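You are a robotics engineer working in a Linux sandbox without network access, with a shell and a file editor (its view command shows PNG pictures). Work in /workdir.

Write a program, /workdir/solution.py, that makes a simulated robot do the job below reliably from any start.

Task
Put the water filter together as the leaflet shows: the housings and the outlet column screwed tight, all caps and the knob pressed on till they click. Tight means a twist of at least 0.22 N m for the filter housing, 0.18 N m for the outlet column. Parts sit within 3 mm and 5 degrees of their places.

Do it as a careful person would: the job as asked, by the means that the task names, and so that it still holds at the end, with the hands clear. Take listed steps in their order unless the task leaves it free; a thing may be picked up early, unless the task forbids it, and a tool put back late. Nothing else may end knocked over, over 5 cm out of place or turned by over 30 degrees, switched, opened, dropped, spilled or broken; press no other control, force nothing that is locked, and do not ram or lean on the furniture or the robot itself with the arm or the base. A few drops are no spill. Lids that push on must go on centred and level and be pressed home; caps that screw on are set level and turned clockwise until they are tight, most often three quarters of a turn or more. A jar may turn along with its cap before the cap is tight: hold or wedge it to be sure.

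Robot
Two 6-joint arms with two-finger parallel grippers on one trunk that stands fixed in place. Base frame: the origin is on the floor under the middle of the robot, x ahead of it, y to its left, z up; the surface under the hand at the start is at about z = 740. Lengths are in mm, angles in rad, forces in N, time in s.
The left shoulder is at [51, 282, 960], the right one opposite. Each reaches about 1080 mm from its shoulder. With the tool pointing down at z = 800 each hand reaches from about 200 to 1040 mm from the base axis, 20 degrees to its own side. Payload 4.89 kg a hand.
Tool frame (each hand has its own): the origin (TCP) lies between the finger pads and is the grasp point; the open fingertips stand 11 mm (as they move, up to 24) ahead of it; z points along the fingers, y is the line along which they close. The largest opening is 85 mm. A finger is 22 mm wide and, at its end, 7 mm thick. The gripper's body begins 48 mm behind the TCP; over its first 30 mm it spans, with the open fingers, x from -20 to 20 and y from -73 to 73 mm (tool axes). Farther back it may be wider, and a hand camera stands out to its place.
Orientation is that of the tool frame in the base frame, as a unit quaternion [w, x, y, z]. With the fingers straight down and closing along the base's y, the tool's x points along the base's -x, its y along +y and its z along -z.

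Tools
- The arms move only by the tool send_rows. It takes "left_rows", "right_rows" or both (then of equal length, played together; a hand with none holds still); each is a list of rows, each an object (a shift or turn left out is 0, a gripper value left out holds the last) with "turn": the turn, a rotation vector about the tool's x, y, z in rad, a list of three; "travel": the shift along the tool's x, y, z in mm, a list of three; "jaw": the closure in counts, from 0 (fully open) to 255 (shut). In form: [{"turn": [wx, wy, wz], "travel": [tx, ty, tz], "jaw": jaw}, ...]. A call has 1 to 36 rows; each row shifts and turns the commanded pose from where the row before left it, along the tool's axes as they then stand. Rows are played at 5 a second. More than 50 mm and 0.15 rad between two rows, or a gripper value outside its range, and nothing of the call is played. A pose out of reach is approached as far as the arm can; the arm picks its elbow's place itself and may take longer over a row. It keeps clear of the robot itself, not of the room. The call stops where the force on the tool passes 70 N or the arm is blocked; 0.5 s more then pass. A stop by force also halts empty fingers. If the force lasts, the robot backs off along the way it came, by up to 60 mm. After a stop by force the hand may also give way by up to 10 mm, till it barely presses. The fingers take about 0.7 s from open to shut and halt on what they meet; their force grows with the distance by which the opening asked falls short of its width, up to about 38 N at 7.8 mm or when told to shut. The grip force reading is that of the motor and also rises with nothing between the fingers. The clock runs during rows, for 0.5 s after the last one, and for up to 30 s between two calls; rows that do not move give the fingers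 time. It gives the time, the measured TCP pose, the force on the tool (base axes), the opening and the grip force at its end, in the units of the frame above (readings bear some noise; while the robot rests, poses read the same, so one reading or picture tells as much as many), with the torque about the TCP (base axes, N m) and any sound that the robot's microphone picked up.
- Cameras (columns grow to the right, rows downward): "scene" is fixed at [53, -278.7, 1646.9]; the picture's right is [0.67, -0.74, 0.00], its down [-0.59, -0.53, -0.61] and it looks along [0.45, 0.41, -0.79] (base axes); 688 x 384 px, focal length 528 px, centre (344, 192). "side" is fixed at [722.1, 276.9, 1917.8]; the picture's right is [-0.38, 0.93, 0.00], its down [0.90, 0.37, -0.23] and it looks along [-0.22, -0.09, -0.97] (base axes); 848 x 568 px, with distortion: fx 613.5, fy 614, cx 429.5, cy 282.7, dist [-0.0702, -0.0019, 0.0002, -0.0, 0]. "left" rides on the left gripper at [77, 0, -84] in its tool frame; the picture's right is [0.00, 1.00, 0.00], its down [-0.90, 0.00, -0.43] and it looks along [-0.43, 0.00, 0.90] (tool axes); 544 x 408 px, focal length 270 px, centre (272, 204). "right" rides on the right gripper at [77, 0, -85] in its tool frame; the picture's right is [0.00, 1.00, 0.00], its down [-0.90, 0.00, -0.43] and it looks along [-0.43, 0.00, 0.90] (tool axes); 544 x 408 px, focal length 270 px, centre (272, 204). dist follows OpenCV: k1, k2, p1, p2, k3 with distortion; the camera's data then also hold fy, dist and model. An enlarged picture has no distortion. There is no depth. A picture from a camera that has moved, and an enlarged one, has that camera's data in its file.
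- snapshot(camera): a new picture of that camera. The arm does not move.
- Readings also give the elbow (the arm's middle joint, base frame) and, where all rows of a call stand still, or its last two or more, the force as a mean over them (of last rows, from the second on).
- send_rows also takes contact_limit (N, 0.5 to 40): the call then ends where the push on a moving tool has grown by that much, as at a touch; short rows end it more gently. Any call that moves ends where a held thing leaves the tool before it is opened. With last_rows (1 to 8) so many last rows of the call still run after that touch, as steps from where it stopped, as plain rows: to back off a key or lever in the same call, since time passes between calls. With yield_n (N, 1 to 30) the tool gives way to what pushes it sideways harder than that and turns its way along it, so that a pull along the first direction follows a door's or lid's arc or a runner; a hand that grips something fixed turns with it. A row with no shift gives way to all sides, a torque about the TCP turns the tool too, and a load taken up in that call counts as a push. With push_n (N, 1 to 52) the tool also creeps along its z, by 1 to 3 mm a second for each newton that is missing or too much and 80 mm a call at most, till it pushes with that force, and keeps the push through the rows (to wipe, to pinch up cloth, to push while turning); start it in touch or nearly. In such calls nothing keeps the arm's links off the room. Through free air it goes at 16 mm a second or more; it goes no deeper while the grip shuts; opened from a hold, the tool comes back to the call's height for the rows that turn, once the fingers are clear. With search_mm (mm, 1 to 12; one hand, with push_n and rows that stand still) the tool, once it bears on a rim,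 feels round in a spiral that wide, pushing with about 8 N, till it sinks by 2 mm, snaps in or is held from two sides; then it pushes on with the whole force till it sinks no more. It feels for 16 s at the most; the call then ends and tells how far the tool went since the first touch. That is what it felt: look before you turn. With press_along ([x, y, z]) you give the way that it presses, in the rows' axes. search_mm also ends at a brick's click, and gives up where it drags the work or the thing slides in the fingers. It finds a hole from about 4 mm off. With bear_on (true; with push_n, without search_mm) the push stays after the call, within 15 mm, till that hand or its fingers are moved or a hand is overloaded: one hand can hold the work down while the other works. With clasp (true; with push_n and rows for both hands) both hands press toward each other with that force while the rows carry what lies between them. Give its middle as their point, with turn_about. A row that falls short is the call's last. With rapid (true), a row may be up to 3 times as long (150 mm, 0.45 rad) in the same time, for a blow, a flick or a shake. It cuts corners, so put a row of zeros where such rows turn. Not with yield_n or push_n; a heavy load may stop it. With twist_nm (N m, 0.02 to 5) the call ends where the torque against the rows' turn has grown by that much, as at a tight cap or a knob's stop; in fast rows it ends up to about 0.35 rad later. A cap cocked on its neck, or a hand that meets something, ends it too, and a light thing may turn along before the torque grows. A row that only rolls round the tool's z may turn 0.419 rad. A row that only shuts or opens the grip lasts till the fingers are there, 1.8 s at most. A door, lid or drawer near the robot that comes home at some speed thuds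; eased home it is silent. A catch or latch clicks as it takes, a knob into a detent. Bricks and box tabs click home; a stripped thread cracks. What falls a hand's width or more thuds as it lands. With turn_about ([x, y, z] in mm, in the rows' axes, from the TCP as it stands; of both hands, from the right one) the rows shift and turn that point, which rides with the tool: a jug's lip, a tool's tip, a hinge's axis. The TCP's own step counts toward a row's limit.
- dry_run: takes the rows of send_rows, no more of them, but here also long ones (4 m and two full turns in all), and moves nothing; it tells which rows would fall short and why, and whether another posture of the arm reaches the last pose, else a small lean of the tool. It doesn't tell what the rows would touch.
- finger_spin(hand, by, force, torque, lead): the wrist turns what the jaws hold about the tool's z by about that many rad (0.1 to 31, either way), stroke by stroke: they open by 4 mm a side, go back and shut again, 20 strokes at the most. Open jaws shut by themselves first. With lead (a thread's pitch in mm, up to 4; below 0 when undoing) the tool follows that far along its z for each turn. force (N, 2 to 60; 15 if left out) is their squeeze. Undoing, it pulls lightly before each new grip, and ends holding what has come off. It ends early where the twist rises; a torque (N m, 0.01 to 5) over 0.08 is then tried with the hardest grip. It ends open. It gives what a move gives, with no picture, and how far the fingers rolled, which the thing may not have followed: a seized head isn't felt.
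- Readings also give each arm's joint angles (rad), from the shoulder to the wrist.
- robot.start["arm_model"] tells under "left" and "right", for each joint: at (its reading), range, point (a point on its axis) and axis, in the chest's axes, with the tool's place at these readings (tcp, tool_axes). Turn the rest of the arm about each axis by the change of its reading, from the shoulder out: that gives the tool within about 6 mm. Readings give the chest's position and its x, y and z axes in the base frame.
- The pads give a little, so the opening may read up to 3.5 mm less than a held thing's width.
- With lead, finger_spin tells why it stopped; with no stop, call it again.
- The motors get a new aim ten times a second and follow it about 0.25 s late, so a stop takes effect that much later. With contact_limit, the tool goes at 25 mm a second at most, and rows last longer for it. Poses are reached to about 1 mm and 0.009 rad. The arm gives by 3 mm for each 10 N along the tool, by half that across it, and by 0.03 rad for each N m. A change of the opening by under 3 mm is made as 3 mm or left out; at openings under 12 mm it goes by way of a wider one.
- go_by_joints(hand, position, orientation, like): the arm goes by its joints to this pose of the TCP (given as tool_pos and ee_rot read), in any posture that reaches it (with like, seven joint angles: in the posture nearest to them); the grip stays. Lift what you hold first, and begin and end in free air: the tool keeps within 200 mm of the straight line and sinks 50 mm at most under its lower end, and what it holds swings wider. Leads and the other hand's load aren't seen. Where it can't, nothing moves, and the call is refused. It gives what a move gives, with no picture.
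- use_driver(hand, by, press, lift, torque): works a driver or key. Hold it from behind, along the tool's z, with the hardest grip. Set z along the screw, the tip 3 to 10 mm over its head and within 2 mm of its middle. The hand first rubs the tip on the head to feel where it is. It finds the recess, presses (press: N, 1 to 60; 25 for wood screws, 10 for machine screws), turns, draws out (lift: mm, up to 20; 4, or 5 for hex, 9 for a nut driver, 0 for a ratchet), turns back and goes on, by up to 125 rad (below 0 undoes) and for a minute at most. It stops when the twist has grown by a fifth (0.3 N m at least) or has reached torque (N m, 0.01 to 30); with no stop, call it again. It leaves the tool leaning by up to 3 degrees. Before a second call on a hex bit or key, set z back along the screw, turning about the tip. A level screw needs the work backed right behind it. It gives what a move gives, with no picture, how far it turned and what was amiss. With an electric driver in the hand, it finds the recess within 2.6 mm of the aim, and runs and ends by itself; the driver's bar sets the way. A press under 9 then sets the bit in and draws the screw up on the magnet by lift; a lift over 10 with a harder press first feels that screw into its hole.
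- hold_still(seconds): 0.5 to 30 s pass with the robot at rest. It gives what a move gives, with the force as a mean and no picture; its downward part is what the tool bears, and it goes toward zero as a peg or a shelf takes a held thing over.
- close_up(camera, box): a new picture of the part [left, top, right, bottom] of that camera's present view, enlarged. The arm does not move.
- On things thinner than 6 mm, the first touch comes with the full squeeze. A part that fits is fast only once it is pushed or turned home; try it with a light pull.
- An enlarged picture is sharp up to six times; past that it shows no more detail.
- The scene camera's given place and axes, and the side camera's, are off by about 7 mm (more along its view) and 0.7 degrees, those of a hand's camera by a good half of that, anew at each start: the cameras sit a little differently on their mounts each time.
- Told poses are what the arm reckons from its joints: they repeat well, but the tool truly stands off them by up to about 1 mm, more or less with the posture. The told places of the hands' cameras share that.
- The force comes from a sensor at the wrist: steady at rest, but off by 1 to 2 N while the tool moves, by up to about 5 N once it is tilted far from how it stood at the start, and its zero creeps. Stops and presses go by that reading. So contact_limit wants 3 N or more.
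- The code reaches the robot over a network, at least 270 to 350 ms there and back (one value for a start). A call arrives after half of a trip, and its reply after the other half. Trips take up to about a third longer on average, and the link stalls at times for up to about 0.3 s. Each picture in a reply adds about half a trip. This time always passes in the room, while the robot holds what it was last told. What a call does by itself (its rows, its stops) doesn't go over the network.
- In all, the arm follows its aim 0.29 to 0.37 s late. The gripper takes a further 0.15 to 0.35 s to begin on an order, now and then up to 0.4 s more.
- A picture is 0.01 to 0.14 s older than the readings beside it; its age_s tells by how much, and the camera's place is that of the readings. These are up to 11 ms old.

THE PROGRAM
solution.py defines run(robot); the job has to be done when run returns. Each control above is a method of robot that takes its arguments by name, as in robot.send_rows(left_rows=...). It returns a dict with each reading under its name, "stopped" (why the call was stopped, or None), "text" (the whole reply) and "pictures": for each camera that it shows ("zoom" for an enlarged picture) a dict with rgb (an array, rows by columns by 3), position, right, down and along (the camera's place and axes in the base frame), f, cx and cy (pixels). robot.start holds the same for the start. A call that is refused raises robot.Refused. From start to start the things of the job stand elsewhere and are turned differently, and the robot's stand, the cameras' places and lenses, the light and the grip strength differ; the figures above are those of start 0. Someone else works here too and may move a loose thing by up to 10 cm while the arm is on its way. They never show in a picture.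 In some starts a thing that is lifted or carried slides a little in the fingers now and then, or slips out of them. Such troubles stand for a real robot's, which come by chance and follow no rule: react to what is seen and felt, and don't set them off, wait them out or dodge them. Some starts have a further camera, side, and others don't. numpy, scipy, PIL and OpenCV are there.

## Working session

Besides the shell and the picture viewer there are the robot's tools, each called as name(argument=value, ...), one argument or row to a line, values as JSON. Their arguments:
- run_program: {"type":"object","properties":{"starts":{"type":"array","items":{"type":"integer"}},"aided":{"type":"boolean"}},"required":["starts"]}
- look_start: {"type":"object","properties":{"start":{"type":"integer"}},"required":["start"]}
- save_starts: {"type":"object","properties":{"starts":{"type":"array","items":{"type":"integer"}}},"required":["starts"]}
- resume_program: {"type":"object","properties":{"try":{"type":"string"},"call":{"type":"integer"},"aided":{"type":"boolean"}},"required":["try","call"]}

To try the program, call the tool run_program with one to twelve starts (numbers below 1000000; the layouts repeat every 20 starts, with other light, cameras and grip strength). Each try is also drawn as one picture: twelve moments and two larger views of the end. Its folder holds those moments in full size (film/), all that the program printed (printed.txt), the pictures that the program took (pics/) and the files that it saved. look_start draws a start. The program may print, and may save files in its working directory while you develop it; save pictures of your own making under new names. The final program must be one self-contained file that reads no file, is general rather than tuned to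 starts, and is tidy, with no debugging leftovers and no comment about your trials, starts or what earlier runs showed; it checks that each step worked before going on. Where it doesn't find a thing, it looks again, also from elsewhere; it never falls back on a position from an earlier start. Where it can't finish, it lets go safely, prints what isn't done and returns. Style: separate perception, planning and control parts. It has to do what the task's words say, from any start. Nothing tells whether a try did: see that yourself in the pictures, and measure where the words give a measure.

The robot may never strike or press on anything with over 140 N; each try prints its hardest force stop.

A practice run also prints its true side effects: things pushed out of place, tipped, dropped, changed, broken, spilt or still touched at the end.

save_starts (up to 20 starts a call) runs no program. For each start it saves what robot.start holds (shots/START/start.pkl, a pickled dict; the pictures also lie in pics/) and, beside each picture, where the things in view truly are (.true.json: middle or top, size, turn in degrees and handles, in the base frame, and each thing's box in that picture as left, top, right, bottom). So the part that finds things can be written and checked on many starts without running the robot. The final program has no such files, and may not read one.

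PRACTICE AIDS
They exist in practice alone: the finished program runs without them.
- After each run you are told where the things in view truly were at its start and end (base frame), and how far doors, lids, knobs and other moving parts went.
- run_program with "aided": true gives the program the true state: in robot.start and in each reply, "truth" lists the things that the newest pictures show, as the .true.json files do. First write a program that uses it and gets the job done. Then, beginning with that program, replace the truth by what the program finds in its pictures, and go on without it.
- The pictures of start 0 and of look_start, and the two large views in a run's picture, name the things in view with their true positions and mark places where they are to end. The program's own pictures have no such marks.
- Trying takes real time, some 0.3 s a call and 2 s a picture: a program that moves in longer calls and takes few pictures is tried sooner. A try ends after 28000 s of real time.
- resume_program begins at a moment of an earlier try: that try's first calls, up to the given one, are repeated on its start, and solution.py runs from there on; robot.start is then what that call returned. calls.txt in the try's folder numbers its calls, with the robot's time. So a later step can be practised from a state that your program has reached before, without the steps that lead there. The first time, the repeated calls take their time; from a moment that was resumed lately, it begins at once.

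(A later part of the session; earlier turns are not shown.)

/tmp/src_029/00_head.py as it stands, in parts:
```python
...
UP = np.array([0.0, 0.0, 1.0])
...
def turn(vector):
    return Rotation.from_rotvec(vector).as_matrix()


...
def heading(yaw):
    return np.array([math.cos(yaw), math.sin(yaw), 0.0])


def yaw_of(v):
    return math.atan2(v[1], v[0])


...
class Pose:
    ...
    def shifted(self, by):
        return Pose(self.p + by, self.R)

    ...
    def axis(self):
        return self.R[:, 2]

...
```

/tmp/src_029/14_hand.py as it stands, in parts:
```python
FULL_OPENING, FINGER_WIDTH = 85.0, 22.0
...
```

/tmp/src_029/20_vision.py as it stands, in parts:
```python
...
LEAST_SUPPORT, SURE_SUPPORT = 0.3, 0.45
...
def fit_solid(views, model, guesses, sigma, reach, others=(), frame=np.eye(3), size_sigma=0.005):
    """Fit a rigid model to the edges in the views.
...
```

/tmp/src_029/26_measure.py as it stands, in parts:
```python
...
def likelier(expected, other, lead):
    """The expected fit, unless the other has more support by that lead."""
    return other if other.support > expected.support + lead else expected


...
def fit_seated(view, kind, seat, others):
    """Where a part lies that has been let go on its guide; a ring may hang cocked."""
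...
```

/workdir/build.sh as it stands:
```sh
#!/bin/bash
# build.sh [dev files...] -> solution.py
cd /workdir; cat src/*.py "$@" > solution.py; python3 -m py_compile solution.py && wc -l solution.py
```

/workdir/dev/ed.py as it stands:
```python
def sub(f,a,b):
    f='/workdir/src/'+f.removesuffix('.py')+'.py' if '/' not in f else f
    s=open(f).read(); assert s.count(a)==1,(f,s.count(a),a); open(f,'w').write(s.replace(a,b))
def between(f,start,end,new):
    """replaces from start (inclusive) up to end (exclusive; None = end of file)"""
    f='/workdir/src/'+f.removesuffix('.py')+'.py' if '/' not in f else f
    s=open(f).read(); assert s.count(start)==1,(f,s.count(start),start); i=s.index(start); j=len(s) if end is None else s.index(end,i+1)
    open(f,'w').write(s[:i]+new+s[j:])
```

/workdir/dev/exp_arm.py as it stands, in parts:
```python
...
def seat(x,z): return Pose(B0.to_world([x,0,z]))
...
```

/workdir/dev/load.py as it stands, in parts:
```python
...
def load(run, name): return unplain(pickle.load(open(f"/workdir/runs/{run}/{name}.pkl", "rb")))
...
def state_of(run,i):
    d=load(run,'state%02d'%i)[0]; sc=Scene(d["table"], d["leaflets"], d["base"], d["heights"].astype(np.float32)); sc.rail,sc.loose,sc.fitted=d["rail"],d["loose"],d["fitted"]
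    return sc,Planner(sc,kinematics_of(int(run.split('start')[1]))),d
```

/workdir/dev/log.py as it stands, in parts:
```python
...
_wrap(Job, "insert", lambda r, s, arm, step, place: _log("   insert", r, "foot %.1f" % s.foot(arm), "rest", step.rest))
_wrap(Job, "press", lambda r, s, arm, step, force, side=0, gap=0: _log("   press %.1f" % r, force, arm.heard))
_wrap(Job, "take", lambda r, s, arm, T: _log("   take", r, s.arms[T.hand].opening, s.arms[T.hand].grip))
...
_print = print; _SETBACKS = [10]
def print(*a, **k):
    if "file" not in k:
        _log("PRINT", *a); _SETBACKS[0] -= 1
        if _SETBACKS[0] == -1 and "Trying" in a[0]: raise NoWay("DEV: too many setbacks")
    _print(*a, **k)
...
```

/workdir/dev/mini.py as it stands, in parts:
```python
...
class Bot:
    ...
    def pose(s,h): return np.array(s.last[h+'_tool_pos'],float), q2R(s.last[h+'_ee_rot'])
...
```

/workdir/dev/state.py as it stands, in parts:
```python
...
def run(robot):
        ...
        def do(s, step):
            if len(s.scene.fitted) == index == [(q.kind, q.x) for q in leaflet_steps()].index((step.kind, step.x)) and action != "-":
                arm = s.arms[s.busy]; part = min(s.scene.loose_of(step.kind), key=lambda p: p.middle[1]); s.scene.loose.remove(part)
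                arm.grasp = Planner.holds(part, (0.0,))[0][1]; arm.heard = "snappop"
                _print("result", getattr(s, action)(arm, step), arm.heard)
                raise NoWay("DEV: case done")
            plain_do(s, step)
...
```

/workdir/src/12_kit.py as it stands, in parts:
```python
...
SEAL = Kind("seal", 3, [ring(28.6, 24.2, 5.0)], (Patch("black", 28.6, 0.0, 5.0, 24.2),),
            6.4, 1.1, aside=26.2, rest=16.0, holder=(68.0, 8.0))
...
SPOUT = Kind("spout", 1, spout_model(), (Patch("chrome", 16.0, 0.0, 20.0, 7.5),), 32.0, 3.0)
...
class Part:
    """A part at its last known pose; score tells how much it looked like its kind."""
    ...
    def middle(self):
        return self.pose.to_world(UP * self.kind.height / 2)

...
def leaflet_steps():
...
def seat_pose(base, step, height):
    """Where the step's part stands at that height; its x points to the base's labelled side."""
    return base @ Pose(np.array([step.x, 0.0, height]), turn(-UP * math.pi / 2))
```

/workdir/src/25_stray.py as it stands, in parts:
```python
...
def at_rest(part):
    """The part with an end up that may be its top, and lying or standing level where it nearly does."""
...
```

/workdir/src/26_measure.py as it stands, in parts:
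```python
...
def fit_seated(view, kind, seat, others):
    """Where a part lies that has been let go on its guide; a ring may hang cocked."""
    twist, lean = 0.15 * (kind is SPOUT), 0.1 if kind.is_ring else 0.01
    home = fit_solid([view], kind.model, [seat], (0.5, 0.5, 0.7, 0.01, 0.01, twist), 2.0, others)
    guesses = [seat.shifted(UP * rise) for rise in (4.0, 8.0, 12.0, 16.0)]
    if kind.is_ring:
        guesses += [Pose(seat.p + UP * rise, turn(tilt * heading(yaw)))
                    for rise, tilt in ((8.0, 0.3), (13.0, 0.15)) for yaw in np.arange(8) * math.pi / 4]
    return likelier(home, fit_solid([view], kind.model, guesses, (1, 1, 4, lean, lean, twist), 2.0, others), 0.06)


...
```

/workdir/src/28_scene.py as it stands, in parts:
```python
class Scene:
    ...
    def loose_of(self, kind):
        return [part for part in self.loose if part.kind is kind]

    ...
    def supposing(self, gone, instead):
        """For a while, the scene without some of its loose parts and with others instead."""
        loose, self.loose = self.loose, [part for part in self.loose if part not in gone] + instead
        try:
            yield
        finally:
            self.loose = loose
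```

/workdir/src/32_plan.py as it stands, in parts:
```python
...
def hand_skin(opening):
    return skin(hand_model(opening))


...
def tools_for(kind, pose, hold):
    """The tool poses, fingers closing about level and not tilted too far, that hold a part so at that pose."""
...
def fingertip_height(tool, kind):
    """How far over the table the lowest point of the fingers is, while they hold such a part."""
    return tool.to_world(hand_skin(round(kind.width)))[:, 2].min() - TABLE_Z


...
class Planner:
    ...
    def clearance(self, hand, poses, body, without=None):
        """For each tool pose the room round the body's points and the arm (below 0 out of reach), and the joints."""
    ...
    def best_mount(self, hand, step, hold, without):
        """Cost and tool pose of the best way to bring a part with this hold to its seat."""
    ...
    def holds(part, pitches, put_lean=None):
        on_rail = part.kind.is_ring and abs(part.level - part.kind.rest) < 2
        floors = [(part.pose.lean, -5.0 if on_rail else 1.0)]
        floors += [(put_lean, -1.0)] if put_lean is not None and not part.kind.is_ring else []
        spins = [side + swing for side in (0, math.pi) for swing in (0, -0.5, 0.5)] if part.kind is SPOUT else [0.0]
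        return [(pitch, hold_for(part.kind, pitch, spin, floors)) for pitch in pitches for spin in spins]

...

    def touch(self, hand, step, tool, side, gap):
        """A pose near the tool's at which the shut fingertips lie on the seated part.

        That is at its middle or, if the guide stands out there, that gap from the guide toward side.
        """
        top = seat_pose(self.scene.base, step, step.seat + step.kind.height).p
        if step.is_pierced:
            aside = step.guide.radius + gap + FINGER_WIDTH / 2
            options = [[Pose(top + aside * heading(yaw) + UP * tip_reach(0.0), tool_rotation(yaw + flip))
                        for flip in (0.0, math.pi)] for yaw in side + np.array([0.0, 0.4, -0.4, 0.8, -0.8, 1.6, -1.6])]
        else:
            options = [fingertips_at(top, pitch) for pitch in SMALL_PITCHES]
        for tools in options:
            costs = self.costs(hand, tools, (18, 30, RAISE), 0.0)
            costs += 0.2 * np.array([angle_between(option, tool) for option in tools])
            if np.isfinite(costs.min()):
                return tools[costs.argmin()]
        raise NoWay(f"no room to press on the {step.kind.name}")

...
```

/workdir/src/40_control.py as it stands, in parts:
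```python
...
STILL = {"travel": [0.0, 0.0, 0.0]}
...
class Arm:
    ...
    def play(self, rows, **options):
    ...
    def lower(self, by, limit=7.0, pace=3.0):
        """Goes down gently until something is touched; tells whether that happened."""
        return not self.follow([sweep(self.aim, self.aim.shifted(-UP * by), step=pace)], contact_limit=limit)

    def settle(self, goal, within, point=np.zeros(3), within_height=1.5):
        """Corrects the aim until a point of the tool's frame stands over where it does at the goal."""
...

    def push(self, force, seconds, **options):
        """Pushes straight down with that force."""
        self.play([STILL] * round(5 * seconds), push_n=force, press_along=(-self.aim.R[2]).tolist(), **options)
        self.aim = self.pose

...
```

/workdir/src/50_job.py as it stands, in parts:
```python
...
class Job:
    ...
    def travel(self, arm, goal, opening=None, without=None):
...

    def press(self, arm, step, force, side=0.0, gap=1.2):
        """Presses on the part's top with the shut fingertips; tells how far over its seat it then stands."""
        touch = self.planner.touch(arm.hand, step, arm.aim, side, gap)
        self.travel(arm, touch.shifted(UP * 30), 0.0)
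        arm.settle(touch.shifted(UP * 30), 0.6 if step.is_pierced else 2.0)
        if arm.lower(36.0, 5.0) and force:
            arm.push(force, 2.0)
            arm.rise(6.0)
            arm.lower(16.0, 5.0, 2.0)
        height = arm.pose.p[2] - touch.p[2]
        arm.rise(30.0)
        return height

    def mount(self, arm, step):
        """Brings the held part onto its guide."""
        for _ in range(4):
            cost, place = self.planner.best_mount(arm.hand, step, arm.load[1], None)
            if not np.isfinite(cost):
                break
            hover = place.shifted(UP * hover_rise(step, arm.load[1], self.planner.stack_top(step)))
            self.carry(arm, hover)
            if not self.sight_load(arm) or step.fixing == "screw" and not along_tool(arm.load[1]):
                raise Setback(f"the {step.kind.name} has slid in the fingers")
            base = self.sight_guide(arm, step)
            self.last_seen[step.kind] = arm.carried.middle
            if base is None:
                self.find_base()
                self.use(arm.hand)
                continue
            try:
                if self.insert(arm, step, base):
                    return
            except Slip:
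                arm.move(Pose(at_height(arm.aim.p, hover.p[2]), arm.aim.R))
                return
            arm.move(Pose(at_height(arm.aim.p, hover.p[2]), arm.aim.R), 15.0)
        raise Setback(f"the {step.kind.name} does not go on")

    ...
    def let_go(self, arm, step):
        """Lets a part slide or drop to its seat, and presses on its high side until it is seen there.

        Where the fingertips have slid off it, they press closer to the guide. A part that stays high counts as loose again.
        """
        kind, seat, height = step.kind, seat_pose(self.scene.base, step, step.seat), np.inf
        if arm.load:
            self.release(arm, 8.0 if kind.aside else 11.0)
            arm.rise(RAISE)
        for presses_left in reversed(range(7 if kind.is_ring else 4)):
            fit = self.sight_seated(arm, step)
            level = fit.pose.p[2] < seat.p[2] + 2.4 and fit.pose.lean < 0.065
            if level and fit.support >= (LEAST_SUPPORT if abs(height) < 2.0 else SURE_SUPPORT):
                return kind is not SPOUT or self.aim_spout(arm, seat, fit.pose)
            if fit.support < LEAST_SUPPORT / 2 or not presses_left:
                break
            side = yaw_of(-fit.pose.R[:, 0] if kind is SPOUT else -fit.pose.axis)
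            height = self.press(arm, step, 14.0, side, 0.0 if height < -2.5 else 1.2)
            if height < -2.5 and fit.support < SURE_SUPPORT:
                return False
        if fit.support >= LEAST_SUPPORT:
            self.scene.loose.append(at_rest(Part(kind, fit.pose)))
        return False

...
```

View /workdir/pics/m.png

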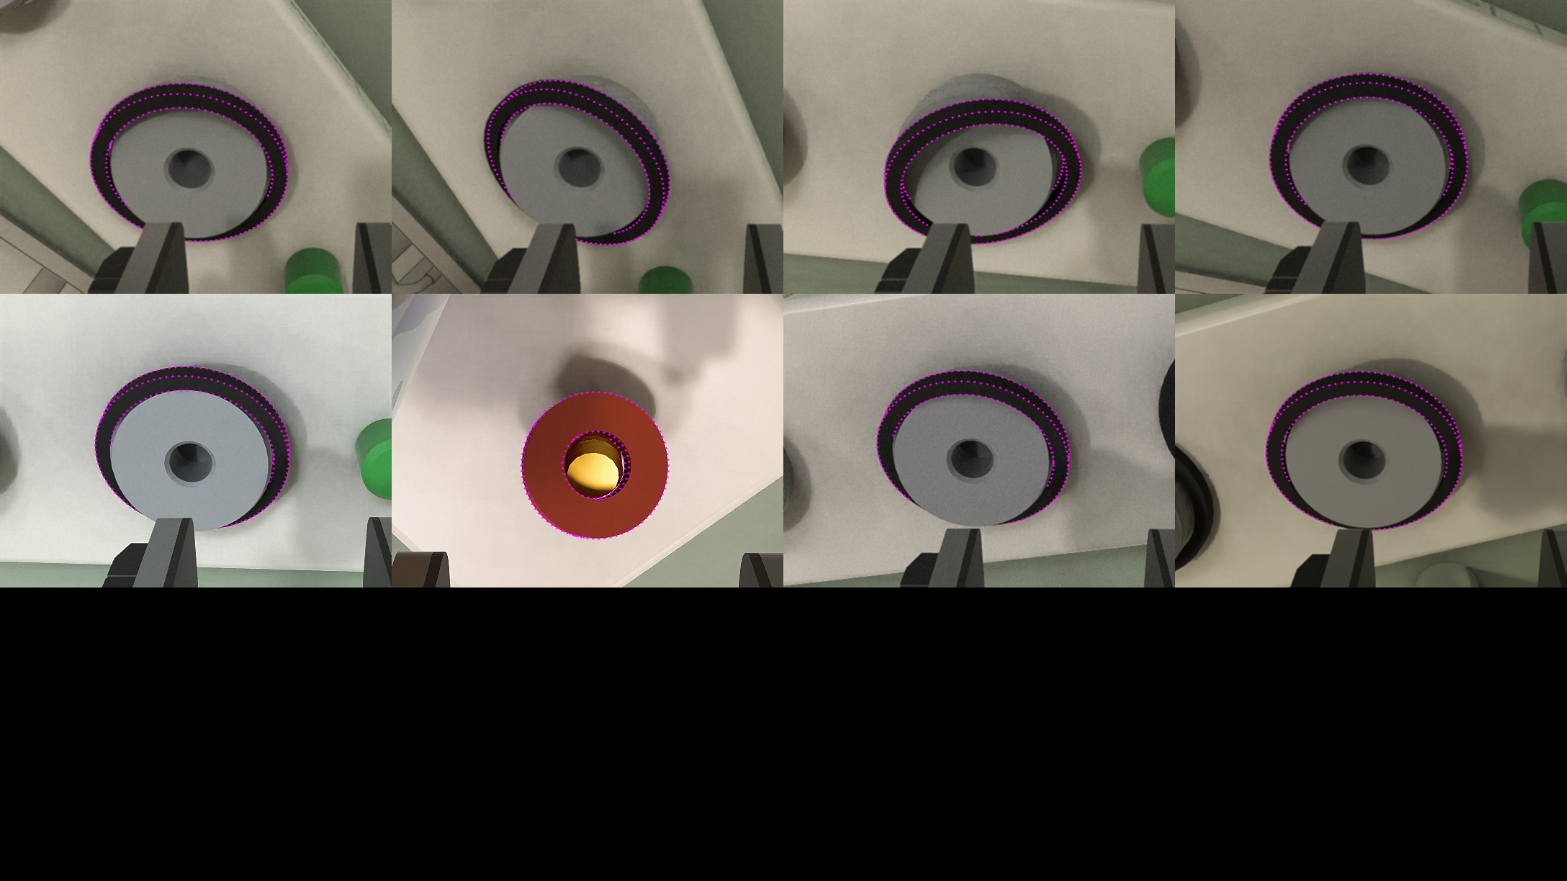

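```bash
cd /workdir && cat > /tmp/e7.py <<'EOF'
exec(open('/workdir/dev/ed.py').read())
sub('26_measure','''        guesses += [Pose(seat.p + UP * rise, turn(tilt * heading(yaw)))
                    for rise, tilt in ((8.0, 0.3), (13.0, 0.15)) for yaw in np.arange(8) * math.pi / 4]
    return likelier(home, fit_solid([view], kind.model, guesses, (1, 1, 4, lean, lean, twist), 2.0, others), 0.06)''',
'''        guesses += [Pose(seat.p + UP * rise + kind.radius * (1 - math.cos(tilt)) * low, turn(tilt * np.cross(UP, low)))
                    for rise, tilt in ((13.0, 0.15), (9.0, 0.3), (11.0, 0.45), (13.0, 0.6))
                    for low in map(heading, np.arange(12) * math.pi / 6)]
    return likelier(home, fit_solid([view], kind.model, guesses, (1.5, 1.5, 4, lean, lean, twist), 3.0, others), 0.06)''')
sub('50_job','''        Where the fingertips have slid off it, they press closer to the guide. A part that stays high counts as loose again.
''','''        A part that stays high, or that the fingertips have slid off, counts as loose again.
''')
sub('50_job','for presses_left in reversed(range(7 if kind.is_ring else 4)):','for presses_left in (3, 2, 1, 0):')
sub('50_job','''            if fit.support < LEAST_SUPPORT / 2 or not presses_left:
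                break
            side = yaw_of(-fit.pose.R[:, 0] if kind is SPOUT else -fit.pose.axis)
            height = self.press(arm, step, 14.0, side, 0.0 if height < -2.5 else 1.2)
            if height < -2.5 and fit.support < SURE_SUPPORT:
                return False
        if fit.support >= LEAST_SUPPORT:
''','''            if fit.support < LEAST_SUPPORT / 2 or height < -2.5 or not presses_left:
                break
            height = self.press(arm, step, 14.0, yaw_of(-fit.pose.R[:, 0] if kind is SPOUT else -fit.pose.axis))
        if fit.support >= (SURE_SUPPORT if height < -2.5 else LEAST_SUPPORT):
''')
sub('50_job','def press(self, arm, step, force, side=0.0, gap=1.2):','def press(self, arm, step, force, side=0.0):')
sub('50_job','step, arm.aim, side, gap)','step, arm.aim, side)')
sub('32_plan','def touch(self, hand, step, tool, side, gap):','def touch(self, hand, step, tool, side):')
sub('32_plan','if the guide stands out there, that gap from the guide toward side.','if the guide stands out there, next to the guide toward side.')
sub('32_plan','step.guide.radius + gap + FINGER_WIDTH / 2','step.guide.radius + 1.2 + FINGER_WIDTH / 2')
EOF
python3 /tmp/e7.py && python3 - <<'EOF'
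s=open('/workdir/dev/cases.py').read()
s=s.replace('''                _print("result", getattr(s, action)(arm, step), arm.heard)
''','''                result = getattr(s, action)(arm, step); _print("result", result, arm.heard); s.last_seen[step.kind] = seat_pose(s.scene.base, step, 0).p
                if not result: plain_do(s, step)
''')
open('/workdir/dev/cases.py','w').write(s)
EOF
python3 dev/cases.py 029_start32:1:185:let_go 029_start32:1:173:let_go 029_start32:1:233:let_go 029_start39:19:1375:snap && ./build.sh dev/log.py dev/state.py && sed -n 92,101p runs/029_start32/calls.txt | cut -c1-120; tail -3 runs/030_start32/calls.txt | cut -c1-100
```

```text
2714 solution.py
92 171.4 s send_rows
93 173.1 s send_rows
94 173.4 s close_up
95 176.1 s send_rows
96 178.2 s send_rows
97 181.1 s send_rows
98 182.3 s send_rows
99 184.1 s send_rows
100 185.4 s send_rows
101 187.8 s send_rows
124 228.8 s send_rows
125 230.2 s send_rows
126 233.2 s send_rows
```

resume_program(
  try="029_start32",
  call=100,
)

```text
start 32: the program ran to its end; ended at 213 s after 12 calls; force stops 0; side effects: none; picture: runs/031_start32/film.png
truly, at the start (base frame, mm): filter base middle [595.0, 281.0, 764.0], turned -96.0 degrees; housing seal middle [403.0, 338.0, 758.0], turned -90.0 degrees; riser pipe middle [467.0, -96.0, 798.0], turned -53.0 degrees; sediment cartridge middle [327.0, 389.0, 776.0], turned -77.0 degrees; housing seal middle [403.0, 250.0, 758.0], turned -90.0 degrees; riser pipe middle [503.0, -69.0, 798.0], turned -53.0 degrees; carbon cartridge middle [327.0, 580.0, 776.0], turned -83.0 degrees; housing seal middle [403.0, 162.0, 758.0], turned -90.0 degrees; riser pipe middle [539.0, -42.0, 798.0], turned -53.0 degrees; resin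 cartridge middle [322.0, 469.0, 776.0], turned -147.0 degrees; outlet washer middle [403.0, 95.0, 758.0], turned -90.0 degrees; filter spout middle [390.0, -197.0, 760.0], turned -79.0 degrees; retainer cap middle [350.0, -17.0, 748.0], turned -145.0 degrees; filter housing middle [442.0, 664.0, 769.0], turned -153.0 degrees; retainer cap middle [659.0, -157.0, 748.0], turned -178.0 degrees; filter housing middle [574.0, 558.0, 769.0], turned -96.0 degrees
truly, at the end (base frame, mm): filter base middle [596.0, 281.0, 764.0], turned -96.0 degrees; housing seal middle [403.0, 338.0, 758.0], turned -90.0 degrees; riser pipe middle [467.0, -96.0, 798.0], turned -53.0 degrees; sediment cartridge middle [327.0, 389.0, 776.0], turned -77.0 degrees; housing seal middle [403.0, 250.0, 758.0], turned -90.0 degrees; riser pipe middle [503.0, -69.0, 798.0], turned -53.0 degrees; carbon cartridge middle [327.0, 580.0, 776.0], turned -83.0 degrees; housing seal middle [608.0, 382.0, 786.0], turned -61.0 degrees; riser pipe middle [539.0, -42.0, 798.0], turned -53.0 degrees; resin cartridge middle [322.0, 469.0, 776.0], turned -147.0 degrees; outlet washer middle [403.0, 95.0, 758.0], turned -90.0 degrees; filter spout middle [390.0, -197.0, 760.0], turned -79.0 degrees; retainer cap middle [350.0, -17.0, 748.0], turned -145.0 degrees; filter housing middle [442.0, 664.0, 769.0], turned -153.0 degrees; retainer cap middle [659.0, -157.0, 748.0], turned -178.0 degrees; filter housing middle [574.0, 558.0, 769.0], turned -96.0 degrees
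result False snappop
Stopped: no grasp reaches the seal. Not fitted: seal, seal, seal, riser pipe, riser pipe, riser pipe, sediment cartridge, carbon cartridge, resin cartridge, retainer cap, retainer cap, retainer cap, housing, housing, housing, outlet washer, outlet column, spout, knob.
calls 83 clock 212.6 real 42
```

```bash
cd /workdir && cat runs/031_start32/log.txt; cat dev/p6.py; cat src/14_hand.py; cat > /tmp/c2.py <<'EOF'
exec(open('/workdir/dev/load.py').read())
sc,pl,d=state_of('029_start32',1)
step=leaflet_steps()[1]
sc.loose.remove(min(sc.loose_of(SEAL),key=lambda p:p.middle[1]))
for run,n in [('031_start32',1),('031_start32',2),('030_start32',3)]:
    view,kind,seat,others=load(run,'v%03d'%n)
    r=fit_seated(view,kind,seat,others); part=at_rest(Part(kind,r.pose)); print(run,n,(r.pose.p-seat.p).round(1),r.pose.lean,r.support,'high',math.degrees(yaw_of(-part.pose.axis)))
    with sc.supposing([], [part]):
        for pitch,hold in pl.holds(part,(0.0,0.2,-0.2)):
            tools=tools_for(kind,part.pose,hold)
            print(' pitch',pitch,len(tools))
            print('   room',[int(pl.clearance('left',[t],hand_skin(15),part)[0][0]) for t in tools])
            print('   tipz',[round(fingertip_height(t,kind),1) for t in tools])
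            print('   mount',pl.best_mount('left',step,hold,part)[0])
EOF
python3 /tmp/c2.py
```

```text
c73 t187    seated v001 d [ 0.7   0.05 12.11] turn [ -16.96  -16.61 -171.67] sup 0.80 scale 1.001
c76 t194       send_rows {'contact_limit': 5.0} {'stopped': 'touch'} [581.9, 351.8, 814.2] F [-0.4, -0.2, -0.7] open 0.0
c77 t198       send_rows {'push_n': 14.0} {} [581.9, 351.6, 796.9] F [-5.5, -2.7, 15.3] open 0.0
c79 t200       send_rows {'contact_limit': 5.0} {'stopped': 'touch'} [582.0, 351.7, 797.0] F [-1.3, -3.2, 1.5] open 0.0
c80 t201    press -4.1 14.0 snappop
c82 t203    seated v002 d [ 1.01  0.72 12.03] turn [ -21.59  -22.57 -170.45] sup 0.80 scale 1.001
c82 t203 ==== STEP 1 seal real 31 cpu 5 rss 231
c82 t203 PRINT Stopped: no grasp reaches the seal. Not fitted: seal, seal, seal, riser pipe, riser pipe, riser pipe, sediment cartridge, carbon cartridge, resin cartridge, retainer cap, retainer cap, retainer cap, housing, housing, housing, outlet washer, outlet column, spout, knob.
# cocked seals on a boss: can the planner get them?
import sys
exec(open('/workdir/dev/p1.py').read().split("if __name__")[0])
steps=leaflet_steps()
for seed in range(int(sys.argv[1]),int(sys.argv[2])):
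    rng=np.random.default_rng(seed); st=int(rng.integers(20)); i=int(rng.integers(1,4)); sc,K=scene_of(st)
    for s in steps[:i]:
        c=sc.loose_of(s.kind)
        if c: sc.loose.remove(c[0])
        sc.fitted.append(Part(s.kind,seat_pose(NOFIX,s,s.seat)))
    step=steps[i]; sc.loose=[p for p in sc.loose if p.kind is not SEAL]
    seat=seat_pose(sc.base,step,step.seat); yaw=rng.uniform(0,7); lean=rng.choice([0.45,0.45,0.3,0.0])
    mid=seat.p+heading(yaw)*(8 if lean else 5); mid[2]=740+(47 if lean==0.45 else 43 if lean else 51.5)
    R=turn(UP*yaw)@turn((0,lean,0)); new=Part(SEAL,Pose(mid-R[:,2]*2.5,R)); sc.loose.append(new)
    P=Planner(sc,K); t0=time.time()
    try:
        T=P.next_move(step,'left'); print(seed,st,i,lean,T.hand,'STAGE' if T.staged else '',T.pick.p.round(),ang(T.pick),'roll %.2f'%T.pick.R[2,1],'cost %.1f'%T.cost,'t%.0f'%(time.time()-t0))
    except NoWay as e: print(seed,st,i,lean,'FAIL',e,'t%.0f'%(time.time()-t0))


FULL_OPENING, FINGER_WIDTH = 85.0, 22.0
LENS_F, PICTURE_SIZE = 270.5, np.array([544.0, 408.0])
CAMERA = Pose(np.array([77.0, 0.0, -84.5]), np.array([[0.0, -0.902, -0.432], [1.0, 0.0, 0.0], [0.0, -0.432, 0.902]]))


def tip_reach(opening):
    """How far the fingertips stand ahead of the TCP."""
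    return float(np.interp(opening, (0, 15, 32, 45, 58, 72, 85), (24.1, 24.3, 23.2, 21.7, 19.5, 15.8, 11.0)))


def hand_model(opening):
    """The gripper in its tool frame: four blocks for the fingers, then links, body and camera."""
    half, tip = opening / 2, tip_reach(opening)
    pieces = [block((-11, 11), (side * half, side * (half + thick)), (tip - back, tip - front))
              for side in (-1, 1) for thick, back, front in ((7.5, 8, 0), (13, 38, 6))]
    pieces += [block((-14, 14), (side * half, side * (half + 34)), (tip - 58, tip - 36)) for side in (-1, 1)]
    knuckles = 64 + 0.13 * opening
    pieces += [block((-20, 20), (-knuckles, knuckles), (-90, min(tip - 58, -44))),
               block((-54, 38), (-38, 38), (-150, -85)),
               block((38, 98), (-18, 18), (-125, -80))]
    return pieces


def skin(pieces, spacing=11.0):
    """Points on the surfaces of the pieces."""
    points = []
    for piece in pieces:
        if isinstance(piece, Block):
            axes = [np.linspace(-h, h, max(2, math.ceil(2 * h / spacing) + 1)) for h in piece.half]
            grid = np.stack(np.meshgrid(*axes), -1).reshape(-1, 3)
            local = grid[(np.abs(grid) >= piece.half - 1e-6).any(1)]
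        else:
            low, high = piece.span
            heights = np.linspace(low, high, max(2, math.ceil((high - low) / spacing) + 1))
            local = np.concatenate([circle(piece.radius, h, max(8, int(7 * piece.radius / spacing))) for h in heights])
        points.append(piece.at.to_world(local))
    return np.concatenate(points)
031_start32 1 [ 0.7  0.1 12.1] 0.2744139979392348 0.7953820583439396 high -132.2209310126183
 pitch 0.0 24
   room [-1, -1, -1, -1, -1, -1, -1, -1, -1, -1, -1, -1, -1, -50, -1, -1, -1, -1, -1, -1, -1, -1, -1, -1]
   tipz [np.float64(35.8), np.float64(37.3), np.float64(39.3), np.float64(41.7), np.float64(43.2), np.float64(44.5), np.float64(45.8), np.float64(47.1), np.float64(48.3), np.float64(49.3), np.float64(48.7), np.float64(47.6), np.float64(46.3), np.float64(45.0), np.float64(43.6), np.float64(42.4), np.float64(40.2), np.float64(38.0), np.float64(36.3), np.float64(35.2), np.float64(34.8), np.float64(35.1), np.float64(34.8), np.float64(35.0)]
   mount 0.005877326400934669
 pitch 0.2 24
   room [-1, -1, -1, -1, -1, -1, -1, -1, -1, -1, -1, -1, -1, -50, -1, -1, -1, -1, -1, -1, -1, -1, -1, -1]
   tipz [np.float64(34.2), np.float64(35.8), np.float64(37.9), np.float64(40.3), np.float64(41.7), np.float64(43.0), np.float64(44.2), np.float64(45.4), np.float64(46.4), np.float64(47.2), np.float64(47.7), np.float64(47.9), np.float64(47.8), np.float64(46.6), np.float64(45.2), np.float64(43.9), np.float64(41.7), np.float64(39.6), np.float64(38.0), np.float64(36.0), np.float64(34.3), np.float64(33.3), np.float64(32.9), np.float64(33.2)]
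   mount 0.00014815469862180378
 pitch -0.2 24
   room [-1, -1, -1, -1, -1, -1, -1, -1, -1, -1, -1, -1, -1, -50, -1, -1, -1, -1, -1, -1, -1, -1, -1, -1]
   tipz [np.float64(37.2), np.float64(38.9), np.float64(40.9), np.float64(43.2), np.float64(44.7), np.float64(46.1), np.float64(47.5), np.float64(47.9), np.float64(47.8), np.float64(47.4), np.float64(46.7), np.float64(45.8), np.float64(44.7), np.float64(43.5), np.float64(42.2), np.float64(41.0), np.float64(38.7), np.float64(36.5), np.float64(34.7), np.float64(33.5), np.float64(32.9), np.float64(33.0), np.float64(33.8), np.float64(35.3)]
   mount 0.0002182926368796201
031_start32 2 [ 1.   0.7 12. ] 0.3618599597439128 0.798287742739793 high -130.31425514210557
 pitch 0.0 24
   room [-1, -1, -1, -1, -1, -1, -1, -1, -1, -1, -1, -1, -1, -50, -1, -1, -1, -1, -1, -1, -1, -1, -1, -1]
   tipz [np.float64(32.6), np.float64(34.5), np.float64(37.0), np.float64(40.1), np.float64(42.2), np.float64(43.9), np.float64(45.7), np.float64(47.4), np.float64(49.0), np.float64(50.3), np.float64(49.8), np.float64(48.4), np.float64(46.8), np.float64(45.0), np.float64(43.3), np.float64(41.6), np.float64(38.9), np.float64(36.0), np.float64(33.7), np.float64(32.2), np.float64(31.5), np.float64(31.8), np.float64(31.6), np.float64(31.7)]
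   mount 0.005877326400934669
 pitch 0.2 24
   room [-1, -1, -1, -1, -1, -1, -1, -1, -1, -1, -1, -1, -1, -50, -1, -1, -1, -1, -1, -1, -1, -1, -1, -1]
   tipz [np.float64(31.2), np.float64(33.2), np.float64(35.8), np.float64(39.0), np.float64(41.1), np.float64(42.7), np.float64(44.3), np.float64(45.9), np.float64(47.2), np.float64(48.3), np.float64(49.0), np.float64(49.3), np.float64(48.3), np.float64(46.5), np.float64(44.6), np.float64(42.9), np.float64(40.2), np.float64(37.4), np.float64(35.2), np.float64(33.8), np.float64(31.8), np.float64(30.3), np.float64(29.7), np.float64(30.0)]
   mount 0.00014815469862180378
 pitch -0.2 24
   room [-1, -1, -1, -1, -1, -1, -1, -1, -1, -1, -1, -1, -1, -50, -1, -1, -1, -1, -1, -1, -1, -1, -1, -1]
   tipz [np.float64(34.2), np.float64(35.9), np.float64(38.4), np.float64(41.4), np.float64(43.5), np.float64(45.3), np.float64(47.2), np.float64(49.0), np.float64(49.3), np.float64(48.8), np.float64(48.0), np.float64(46.8), np.float64(45.3), np.float64(43.7), np.float64(42.1), np.float64(40.5), np.float64(37.8), np.float64(34.8), np.float64(32.3), np.float64(30.6), np.float64(29.8), np.float64(29.8), np.float64(30.8), np.float64(32.6)]
   mount 0.0002182926368796201
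030_start32 3 [ 3.6  2.2 13.2] 0.4431687137661056 0.8455266469688917 high -149.2986620512956
 pitch 0.0 24
   room [-1, -1, -1, -1, -1, -1, -1, 6, 7, 6, -1, -1, -1, -50, -1, -1, -1, -1, -1, -1, -1, -1, -1, -1]
   tipz [np.float64(34.2), np.float64(37.4), np.float64(41.3), np.float64(43.3), np.float64(45.4), np.float64(47.6), np.float64(49.6), np.float64(51.5), np.float64(52.9), np.float64(51.6), np.float64(49.8), np.float64(47.8), np.float64(45.6), np.float64(43.5), np.float64(41.6), np.float64(37.8), np.float64(34.4), np.float64(31.9), np.float64(30.3), np.float64(29.8), np.float64(30.5), np.float64(29.8), np.float64(30.2), np.float64(31.7)]
   mount 0.005877326400934669
 pitch 0.2 24
   room [-1, -1, -1, -1, -1, -1, -1, -1, -1, 6, 6, -1, -1, -50, -1, -1, -1, -1, -1, -1, -1, -1, -1, -1]
   tipz [np.float64(33.1), np.float64(36.5), np.float64(40.5), np.float64(42.4), np.float64(44.4), np.float64(46.4), np.float64(48.2), np.float64(49.8), np.float64(51.0), np.float64(51.7), np.float64(51.3), np.float64(49.1), np.float64(46.8), np.float64(44.6), np.float64(42.7), np.float64(38.9), np.float64(35.6), np.float64(33.2), np.float64(31.8), np.float64(30.1), np.float64(28.6), np.float64(28.1), np.float64(28.8), np.float64(30.5)]
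   mount 0.00014815469862180378
 pitch -0.2 24
   room [-1, -1, -1, -1, -1, -1, 6, 6, -1, -1, -1, -1, -9, -50, -15, -1, -1, -1, -1, -1, -1, -1, -1, -1]
   tipz [np.float64(35.4), np.float64(38.5), np.float64(42.4), np.float64(44.4), np.float64(46.6), np.float64(48.9), np.float64(51.1), np.float64(51.7), np.float64(51.0), np.float64(49.9), np.float64(48.4), np.float64(46.6), np.float64(44.6), np.float64(42.6), np.float64(40.7), np.float64(36.9), np.float64(33.4), np.float64(30.7), np.float64(28.9), np.float64(28.1), np.float64(28.5), np.float64(29.9), np.float64(31.7), np.float64(33.0)]
   mount 0.0002182926368796201
```

```bash
cd /workdir && cat > /tmp/e8.py <<'EOF'
exec(open('/workdir/dev/ed.py').read())
between('50_job','    def press(self','    def mount(self','''    def press(self, arm, step, force, side=0.0, draw=0.0):
        """Presses on the part's top with the shut fingertips; tells how far over its seat it then stands.

        With draw, they begin that much nearer to the guide, and take the part outward with them.
        """
        touch = self.planner.touch(arm.hand, step, arm.aim, side)
        outward = draw * heading(yaw_of(touch.p - seat_pose(self.scene.base, step, step.seat).p))
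        self.travel(arm, touch.shifted(UP * 30 - outward), 0.0)
        arm.settle(touch.shifted(UP * 30 - outward), 0.6 if step.is_pierced else 2.0)
        if arm.lower(36.0, 5.0) and force:
            if draw:
                arm.push(6.0, 2.0, outward)
            arm.push(force, 2.0)
            arm.rise(6.0)
            arm.lower(16.0, 5.0, 2.0)
        height = arm.pose.p[2] - touch.p[2]
        arm.rise(30.0)
        return height

''')
sub('40_control','''    def push(self, force, seconds, **options):
        """Pushes straight down with that force."""
        self.play([STILL] * round(5 * seconds), push_n=force, press_along=(-self.aim.R[2]).tolist(), **options)''',
'''    def push(self, force, seconds, shift=np.zeros(3), **options):
        """Pushes straight down with that force, while it shifts by so much."""
        count = round(5 * seconds)
        rows = [{"travel": (shift @ self.aim.R / count).tolist()}] * count
        self.play(rows, push_n=force, press_along=(-self.aim.R[2]).tolist(), **options)''')
sub('50_job','''        A part that stays high, or that the fingertips have slid off, counts as loose again.
''','''        A ring's high side may lie on the guide's top, so it is drawn off that. A part that stays high counts as loose again.
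''')
sub('50_job','for presses_left in (3, 2, 1, 0):','for presses_left in reversed(range(7 if kind.is_ring else 4)):')
sub('50_job','''            if fit.support < LEAST_SUPPORT / 2 or height < -2.5 or not presses_left:
                break
            height = self.press(arm, step, 14.0, yaw_of(-fit.pose.R[:, 0] if kind is SPOUT else -fit.pose.axis))
        if fit.support >= (SURE_SUPPORT if height < -2.5 else LEAST_SUPPORT):
''','''            if fit.support < (SURE_SUPPORT if height < -2.5 else LEAST_SUPPORT / 2) or not presses_left:
                break
            side = yaw_of(-fit.pose.R[:, 0] if kind is SPOUT else -fit.pose.axis)
            overlap = kind.radius * (1 - fit.pose.axis[2]) - (fit.pose.p - seat.p) @ heading(side)
            height = self.press(arm, step, 14.0, side, kind.is_ring * (max(overlap, 0.0) + 2.0))
        if fit.support >= (SURE_SUPPORT if height < -2.5 else LEAST_SUPPORT):
''')
EOF
python3 /tmp/e8.py; for r in 028_start20:95 028_start27:121 029_start31:153; do n=${r#*:}; d=${r%:*}; sed -n ${n}p runs/$d/calls.txt; grep -E "STEP [1-4] " runs/$d/log.txt | cut -c1-40; grep -A2 "^c$n " runs/$d/log.txt | cut -c1-150; done
```

```text
95 168.1 s close_up
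c72 t135 ==== STEP 1 seal real 190 cpu 1
c101 t180 ==== STEP 2 seal real 253 cpu 
c119 t206 ==== STEP 3 seal real 296 cpu 
c139 t236 ==== STEP 4 riser pipe real 33
c95 t168    seated v007 d [-1.    0.58  9.26] turn [ -19.21    1.92 -176.43] sup 0.87 scale 1.002
c97 t173       send_rows {'contact_limit': 5.0} {'stopped': 'touch'} [566.9, 303.1, 813.3] F [0.6, 0.3, -0.9] open 0.0
c98 t176       send_rows {'push_n': 14.0} {} [566.5, 303.0, 800.3] F [-2.2, 0.0, 13.0] open 0.0
121 215.2 s close_up
c71 t135 ==== STEP 1 seal real 206 cpu 1
c94 t170 ==== STEP 2 seal real 264 cpu 2
c127 t228 ==== STEP 3 seal real 345 cpu 
c151 t263 ==== STEP 4 riser pipe real 40
c121 t215    seated v011 d [-0.15  0.42  9.12] turn [ 22.89  -3.2  171.17] sup 0.83 scale 1.001
c123 t220       send_rows {'contact_limit': 5.0} {'stopped': 'touch'} [413.1, 258.7, 817.1] F [-0.5, 0.0, 0.7] open 0.0
c124 t223       send_rows {'push_n': 14.0} {} [413.1, 258.8, 800.5] F [-3.9, 1.1, 12.4] open 0.0
153 292.6 s close_up
c87 t180 ==== STEP 1 seal real 255 cpu 3
c130 t259 ==== STEP 2 seal real 378 cpu 
c162 t307 ==== STEP 3 seal real 471 cpu 
c185 t340 ==== STEP 4 riser pipe real 53
c153 t292    seated v017 d [-0.26  0.1  10.67] turn [ 1.29 13.7  -0.44] sup 0.93 scale 1.001
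c156 t299       send_rows {'contact_limit': 5.0} {'stopped': 'touch'} [413.1, 187.0, 817.3] F [0.8, 0.7, 0.1] open 0.0
c157 t302       send_rows {'push_n': 14.0} {} [413.2, 186.8, 800.3] F [-2.7, 2.0, 12.7] open 0.0
```

```bash
cd /workdir && python3 dev/cases.py 029_start32:1:185:let_go 029_start32:1:173.4:let_go 029_start32:1:233:let_go 028_start27:2:215:let_go 029_start31:2:292:let_go 029_start39:19:1375:snap && sed -i 's/lambda r, s, arm, step, force, side=0, gap=0: _log("   press %.1f" % r, force, arm.heard)/lambda r, s, arm, step, force, side=0, draw=0: _log("   press %.1f" % r, force, "draw %.1f" % draw, arm.heard)/' dev/log.py && ./build.sh dev/log.py dev/state.py
```

```text
2726 solution.py
```

resume_program(
  try="029_start32",
  call=100,
)

```text
start 32: the program ran to its end; ended at 212 s after 13 calls; force stops 0; side effects: none; picture: runs/032_start32/film.png
truly, at the start (base frame, mm): filter base middle [595.0, 281.0, 764.0], turned -96.0 degrees; housing seal middle [403.0, 338.0, 758.0], turned -90.0 degrees; riser pipe middle [467.0, -96.0, 798.0], turned -53.0 degrees; sediment cartridge middle [327.0, 389.0, 776.0], turned -77.0 degrees; housing seal middle [403.0, 250.0, 758.0], turned -90.0 degrees; riser pipe middle [503.0, -69.0, 798.0], turned -53.0 degrees; carbon cartridge middle [327.0, 580.0, 776.0], turned -83.0 degrees; housing seal middle [403.0, 162.0, 758.0], turned -90.0 degrees; riser pipe middle [539.0, -42.0, 798.0], turned -53.0 degrees; resin cartridge middle [322.0, 469.0, 776.0], turned -147.0 degrees; outlet washer middle [403.0, 95.0, 758.0], turned -90.0 degrees; filter spout middle [390.0, -197.0, 760.0], turned -79.0 degrees; retainer cap middle [350.0, -17.0, 748.0], turned -145.0 degrees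; filter housing middle [442.0, 664.0, 769.0], turned -153.0 degrees; retainer cap middle [659.0, -157.0, 748.0], turned -178.0 degrees; filter housing middle [574.0, 558.0, 769.0], turned -96.0 degrees
truly, at the end (base frame, mm): filter base middle [596.0, 281.0, 764.0], turned -96.0 degrees; housing seal middle [403.0, 338.0, 758.0], turned -90.0 degrees; riser pipe middle [467.0, -96.0, 798.0], turned -53.0 degrees; sediment cartridge middle [327.0, 389.0, 776.0], turned -77.0 degrees; housing seal middle [403.0, 250.0, 758.0], turned -90.0 degrees; riser pipe middle [503.0, -69.0, 798.0], turned -53.0 degrees; carbon cartridge middle [327.0, 580.0, 776.0], turned -83.0 degrees; housing seal middle [606.0, 380.0, 774.0], turned -63.0 degrees; riser pipe middle [539.0, -42.0, 798.0], turned -53.0 degrees; resin cartridge middle [322.0, 469.0, 776.0], turned -147.0 degrees; outlet washer middle [403.0, 95.0, 758.0], turned -90.0 degrees; filter spout middle [390.0, -197.0, 760.0], turned -79.0 degrees; retainer cap middle [350.0, -17.0, 748.0], turned -145.0 degrees; filter housing middle [442.0, 664.0, 769.0], turned -153.0 degrees; retainer cap middle [659.0, -157.0, 748.0], turned -178.0 degrees; filter housing middle [574.0, 558.0, 769.0], turned -96.0 degrees
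result True snappop
Stopped: DEV: case done. Not fitted: seal, seal, seal, riser pipe, riser pipe, riser pipe, sediment cartridge, carbon cartridge, resin cartridge, retainer cap, retainer cap, retainer cap, housing, housing, housing, outlet washer, outlet column, spout, knob.
calls 84 clock 211.4 real 44
```

resume_program(
  try="030_start32",
  call=126,
)

```text
start 32: the program ran to its end; ended at 338 s after 52 calls; force stops 0; side effects: none; picture: runs/033_start32/film.png
truly, at the start (base frame, mm): filter base middle [595.0, 281.0, 764.0], turned -96.0 degrees; housing seal middle [403.0, 338.0, 758.0], turned -90.0 degrees; riser pipe middle [467.0, -96.0, 798.0], turned -53.0 degrees; sediment cartridge middle [327.0, 389.0, 776.0], turned -77.0 degrees; housing seal middle [403.0, 250.0, 758.0], turned -90.0 degrees; riser pipe middle [503.0, -69.0, 798.0], turned -53.0 degrees; carbon cartridge middle [327.0, 580.0, 776.0], turned -83.0 degrees; housing seal middle [403.0, 162.0, 758.0], turned -90.0 degrees; riser pipe middle [539.0, -42.0, 798.0], turned -53.0 degrees; resin cartridge middle [322.0, 469.0, 776.0], turned -147.0 degrees; outlet washer middle [403.0, 95.0, 758.0], turned -90.0 degrees; filter spout middle [390.0, -197.0, 760.0], turned -79.0 degrees; retainer cap middle [350.0, -17.0, 748.0], turned -145.0 degrees; filter housing middle [442.0, 664.0, 769.0], turned -153.0 degrees; retainer cap middle [659.0, -157.0, 748.0], turned -178.0 degrees; filter housing middle [574.0, 558.0, 769.0], turned -96.0 degrees
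truly, at the end (base frame, mm): filter base middle [596.0, 281.0, 764.0], turned -96.0 degrees; housing seal middle [403.0, 338.0, 758.0], turned -90.0 degrees; riser pipe middle [467.0, -96.0, 798.0], turned -53.0 degrees; sediment cartridge middle [327.0, 389.0, 776.0], turned -77.0 degrees; housing seal middle [403.0, 250.0, 758.0], turned -90.0 degrees; riser pipe middle [503.0, -69.0, 798.0], turned -53.0 degrees; carbon cartridge middle [327.0, 580.0, 776.0], turned -83.0 degrees; housing seal middle [607.0, 379.0, 774.0], turned -70.0 degrees; riser pipe middle [539.0, -42.0, 798.0], turned -53.0 degrees; resin cartridge middle [322.0, 469.0, 776.0], turned -147.0 degrees; outlet washer middle [403.0, 95.0, 758.0], turned -90.0 degrees; filter spout middle [390.0, -197.0, 760.0], turned -79.0 degrees; retainer cap middle [350.0, -17.0, 748.0], turned -145.0 degrees; filter housing middle [442.0, 664.0, 769.0], turned -153.0 degrees; retainer cap middle [659.0, -157.0, 748.0], turned -178.0 degrees; filter housing middle [574.0, 558.0, 769.0], turned -96.0 degrees
result True snappop
Stopped: DEV: case done. Not fitted: seal, seal, seal, riser pipe, riser pipe, riser pipe, sediment cartridge, carbon cartridge, resin cartridge, retainer cap, retainer cap, retainer cap, housing, housing, housing, outlet washer, outlet column, spout, knob.
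calls 123 clock 337.5 real 193
```

resume_program(
  try="028_start27",
  call=121,
)

```text
start 27: the program ran to its end; ended at 241 s after 12 calls; force stops 0; side effects: none; picture: runs/034_start27/film.png
truly, at the start (base frame, mm): filter base middle [450.0, 237.0, 764.0], turned -82.0 degrees; housing seal middle [294.0, 373.0, 758.0], turned -84.0 degrees; riser pipe middle [444.0, -2.0, 798.0], turned -82.0 degrees; sediment cartridge middle [636.0, 508.0, 776.0], turned 21.0 degrees; housing seal middle [303.0, 285.0, 758.0], turned -84.0 degrees; riser pipe middle [489.0, 4.0, 798.0], turned -82.0 degrees; carbon cartridge middle [194.0, 273.0, 776.0], turned -28.0 degrees; housing seal middle [312.0, 198.0, 758.0], turned -84.0 degrees; riser pipe middle [534.0, 10.0, 798.0], turned -82.0 degrees; resin cartridge middle [329.0, 486.0, 776.0], turned -10.0 degrees; outlet washer middle [319.0, 131.0, 758.0], turned -84.0 degrees; filter spout middle [450.0, -169.0, 760.0], turned 75.0 degrees; retainer cap middle [286.0, 59.0, 748.0], turned -103.0 degrees; filter housing middle [484.0, 495.0, 769.0], turned -148.0 degrees; retainer cap middle [334.0, -130.0, 748.0], turned 114.0 degrees; filter housing middle [291.0, 570.0, 769.0], turned 165.0 degrees
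truly, at the end (base frame, mm): filter base middle [450.0, 237.0, 764.0], turned -82.0 degrees; housing seal middle [294.0, 373.0, 758.0], turned -84.0 degrees; riser pipe middle [444.0, -2.0, 798.0], turned -82.0 degrees; sediment cartridge middle [636.0, 508.0, 776.0], turned 21.0 degrees; housing seal middle [448.0, 252.0, 774.0], turned 7.0 degrees; riser pipe middle [489.0, 4.0, 798.0], turned -82.0 degrees; carbon cartridge middle [194.0, 273.0, 776.0], turned -28.0 degrees; housing seal middle [436.0, 336.0, 774.0], turned -55.0 degrees; riser pipe middle [534.0, 10.0, 798.0], turned -82.0 degrees; resin cartridge middle [329.0, 486.0, 776.0], turned -10.0 degrees; outlet washer middle [319.0, 131.0, 758.0], turned -84.0 degrees; filter spout middle [450.0, -169.0, 760.0], turned 75.0 degrees; retainer cap middle [286.0, 59.0, 748.0], turned -103.0 degrees; filter housing middle [484.0, 495.0, 769.0], turned -148.0 degrees; retainer cap middle [334.0, -130.0, 748.0], turned 114.0 degrees; filter housing middle [291.0, 570.0, 769.0], turned 165.0 degrees
result True snappop
Stopped: DEV: case done. Not fitted: seal, seal, riser pipe, riser pipe, riser pipe, sediment cartridge, carbon cartridge, resin cartridge, retainer cap, retainer cap, retainer cap, housing, housing, housing, outlet washer, outlet column, spout, knob.
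calls 106 clock 241.1 real 248
```

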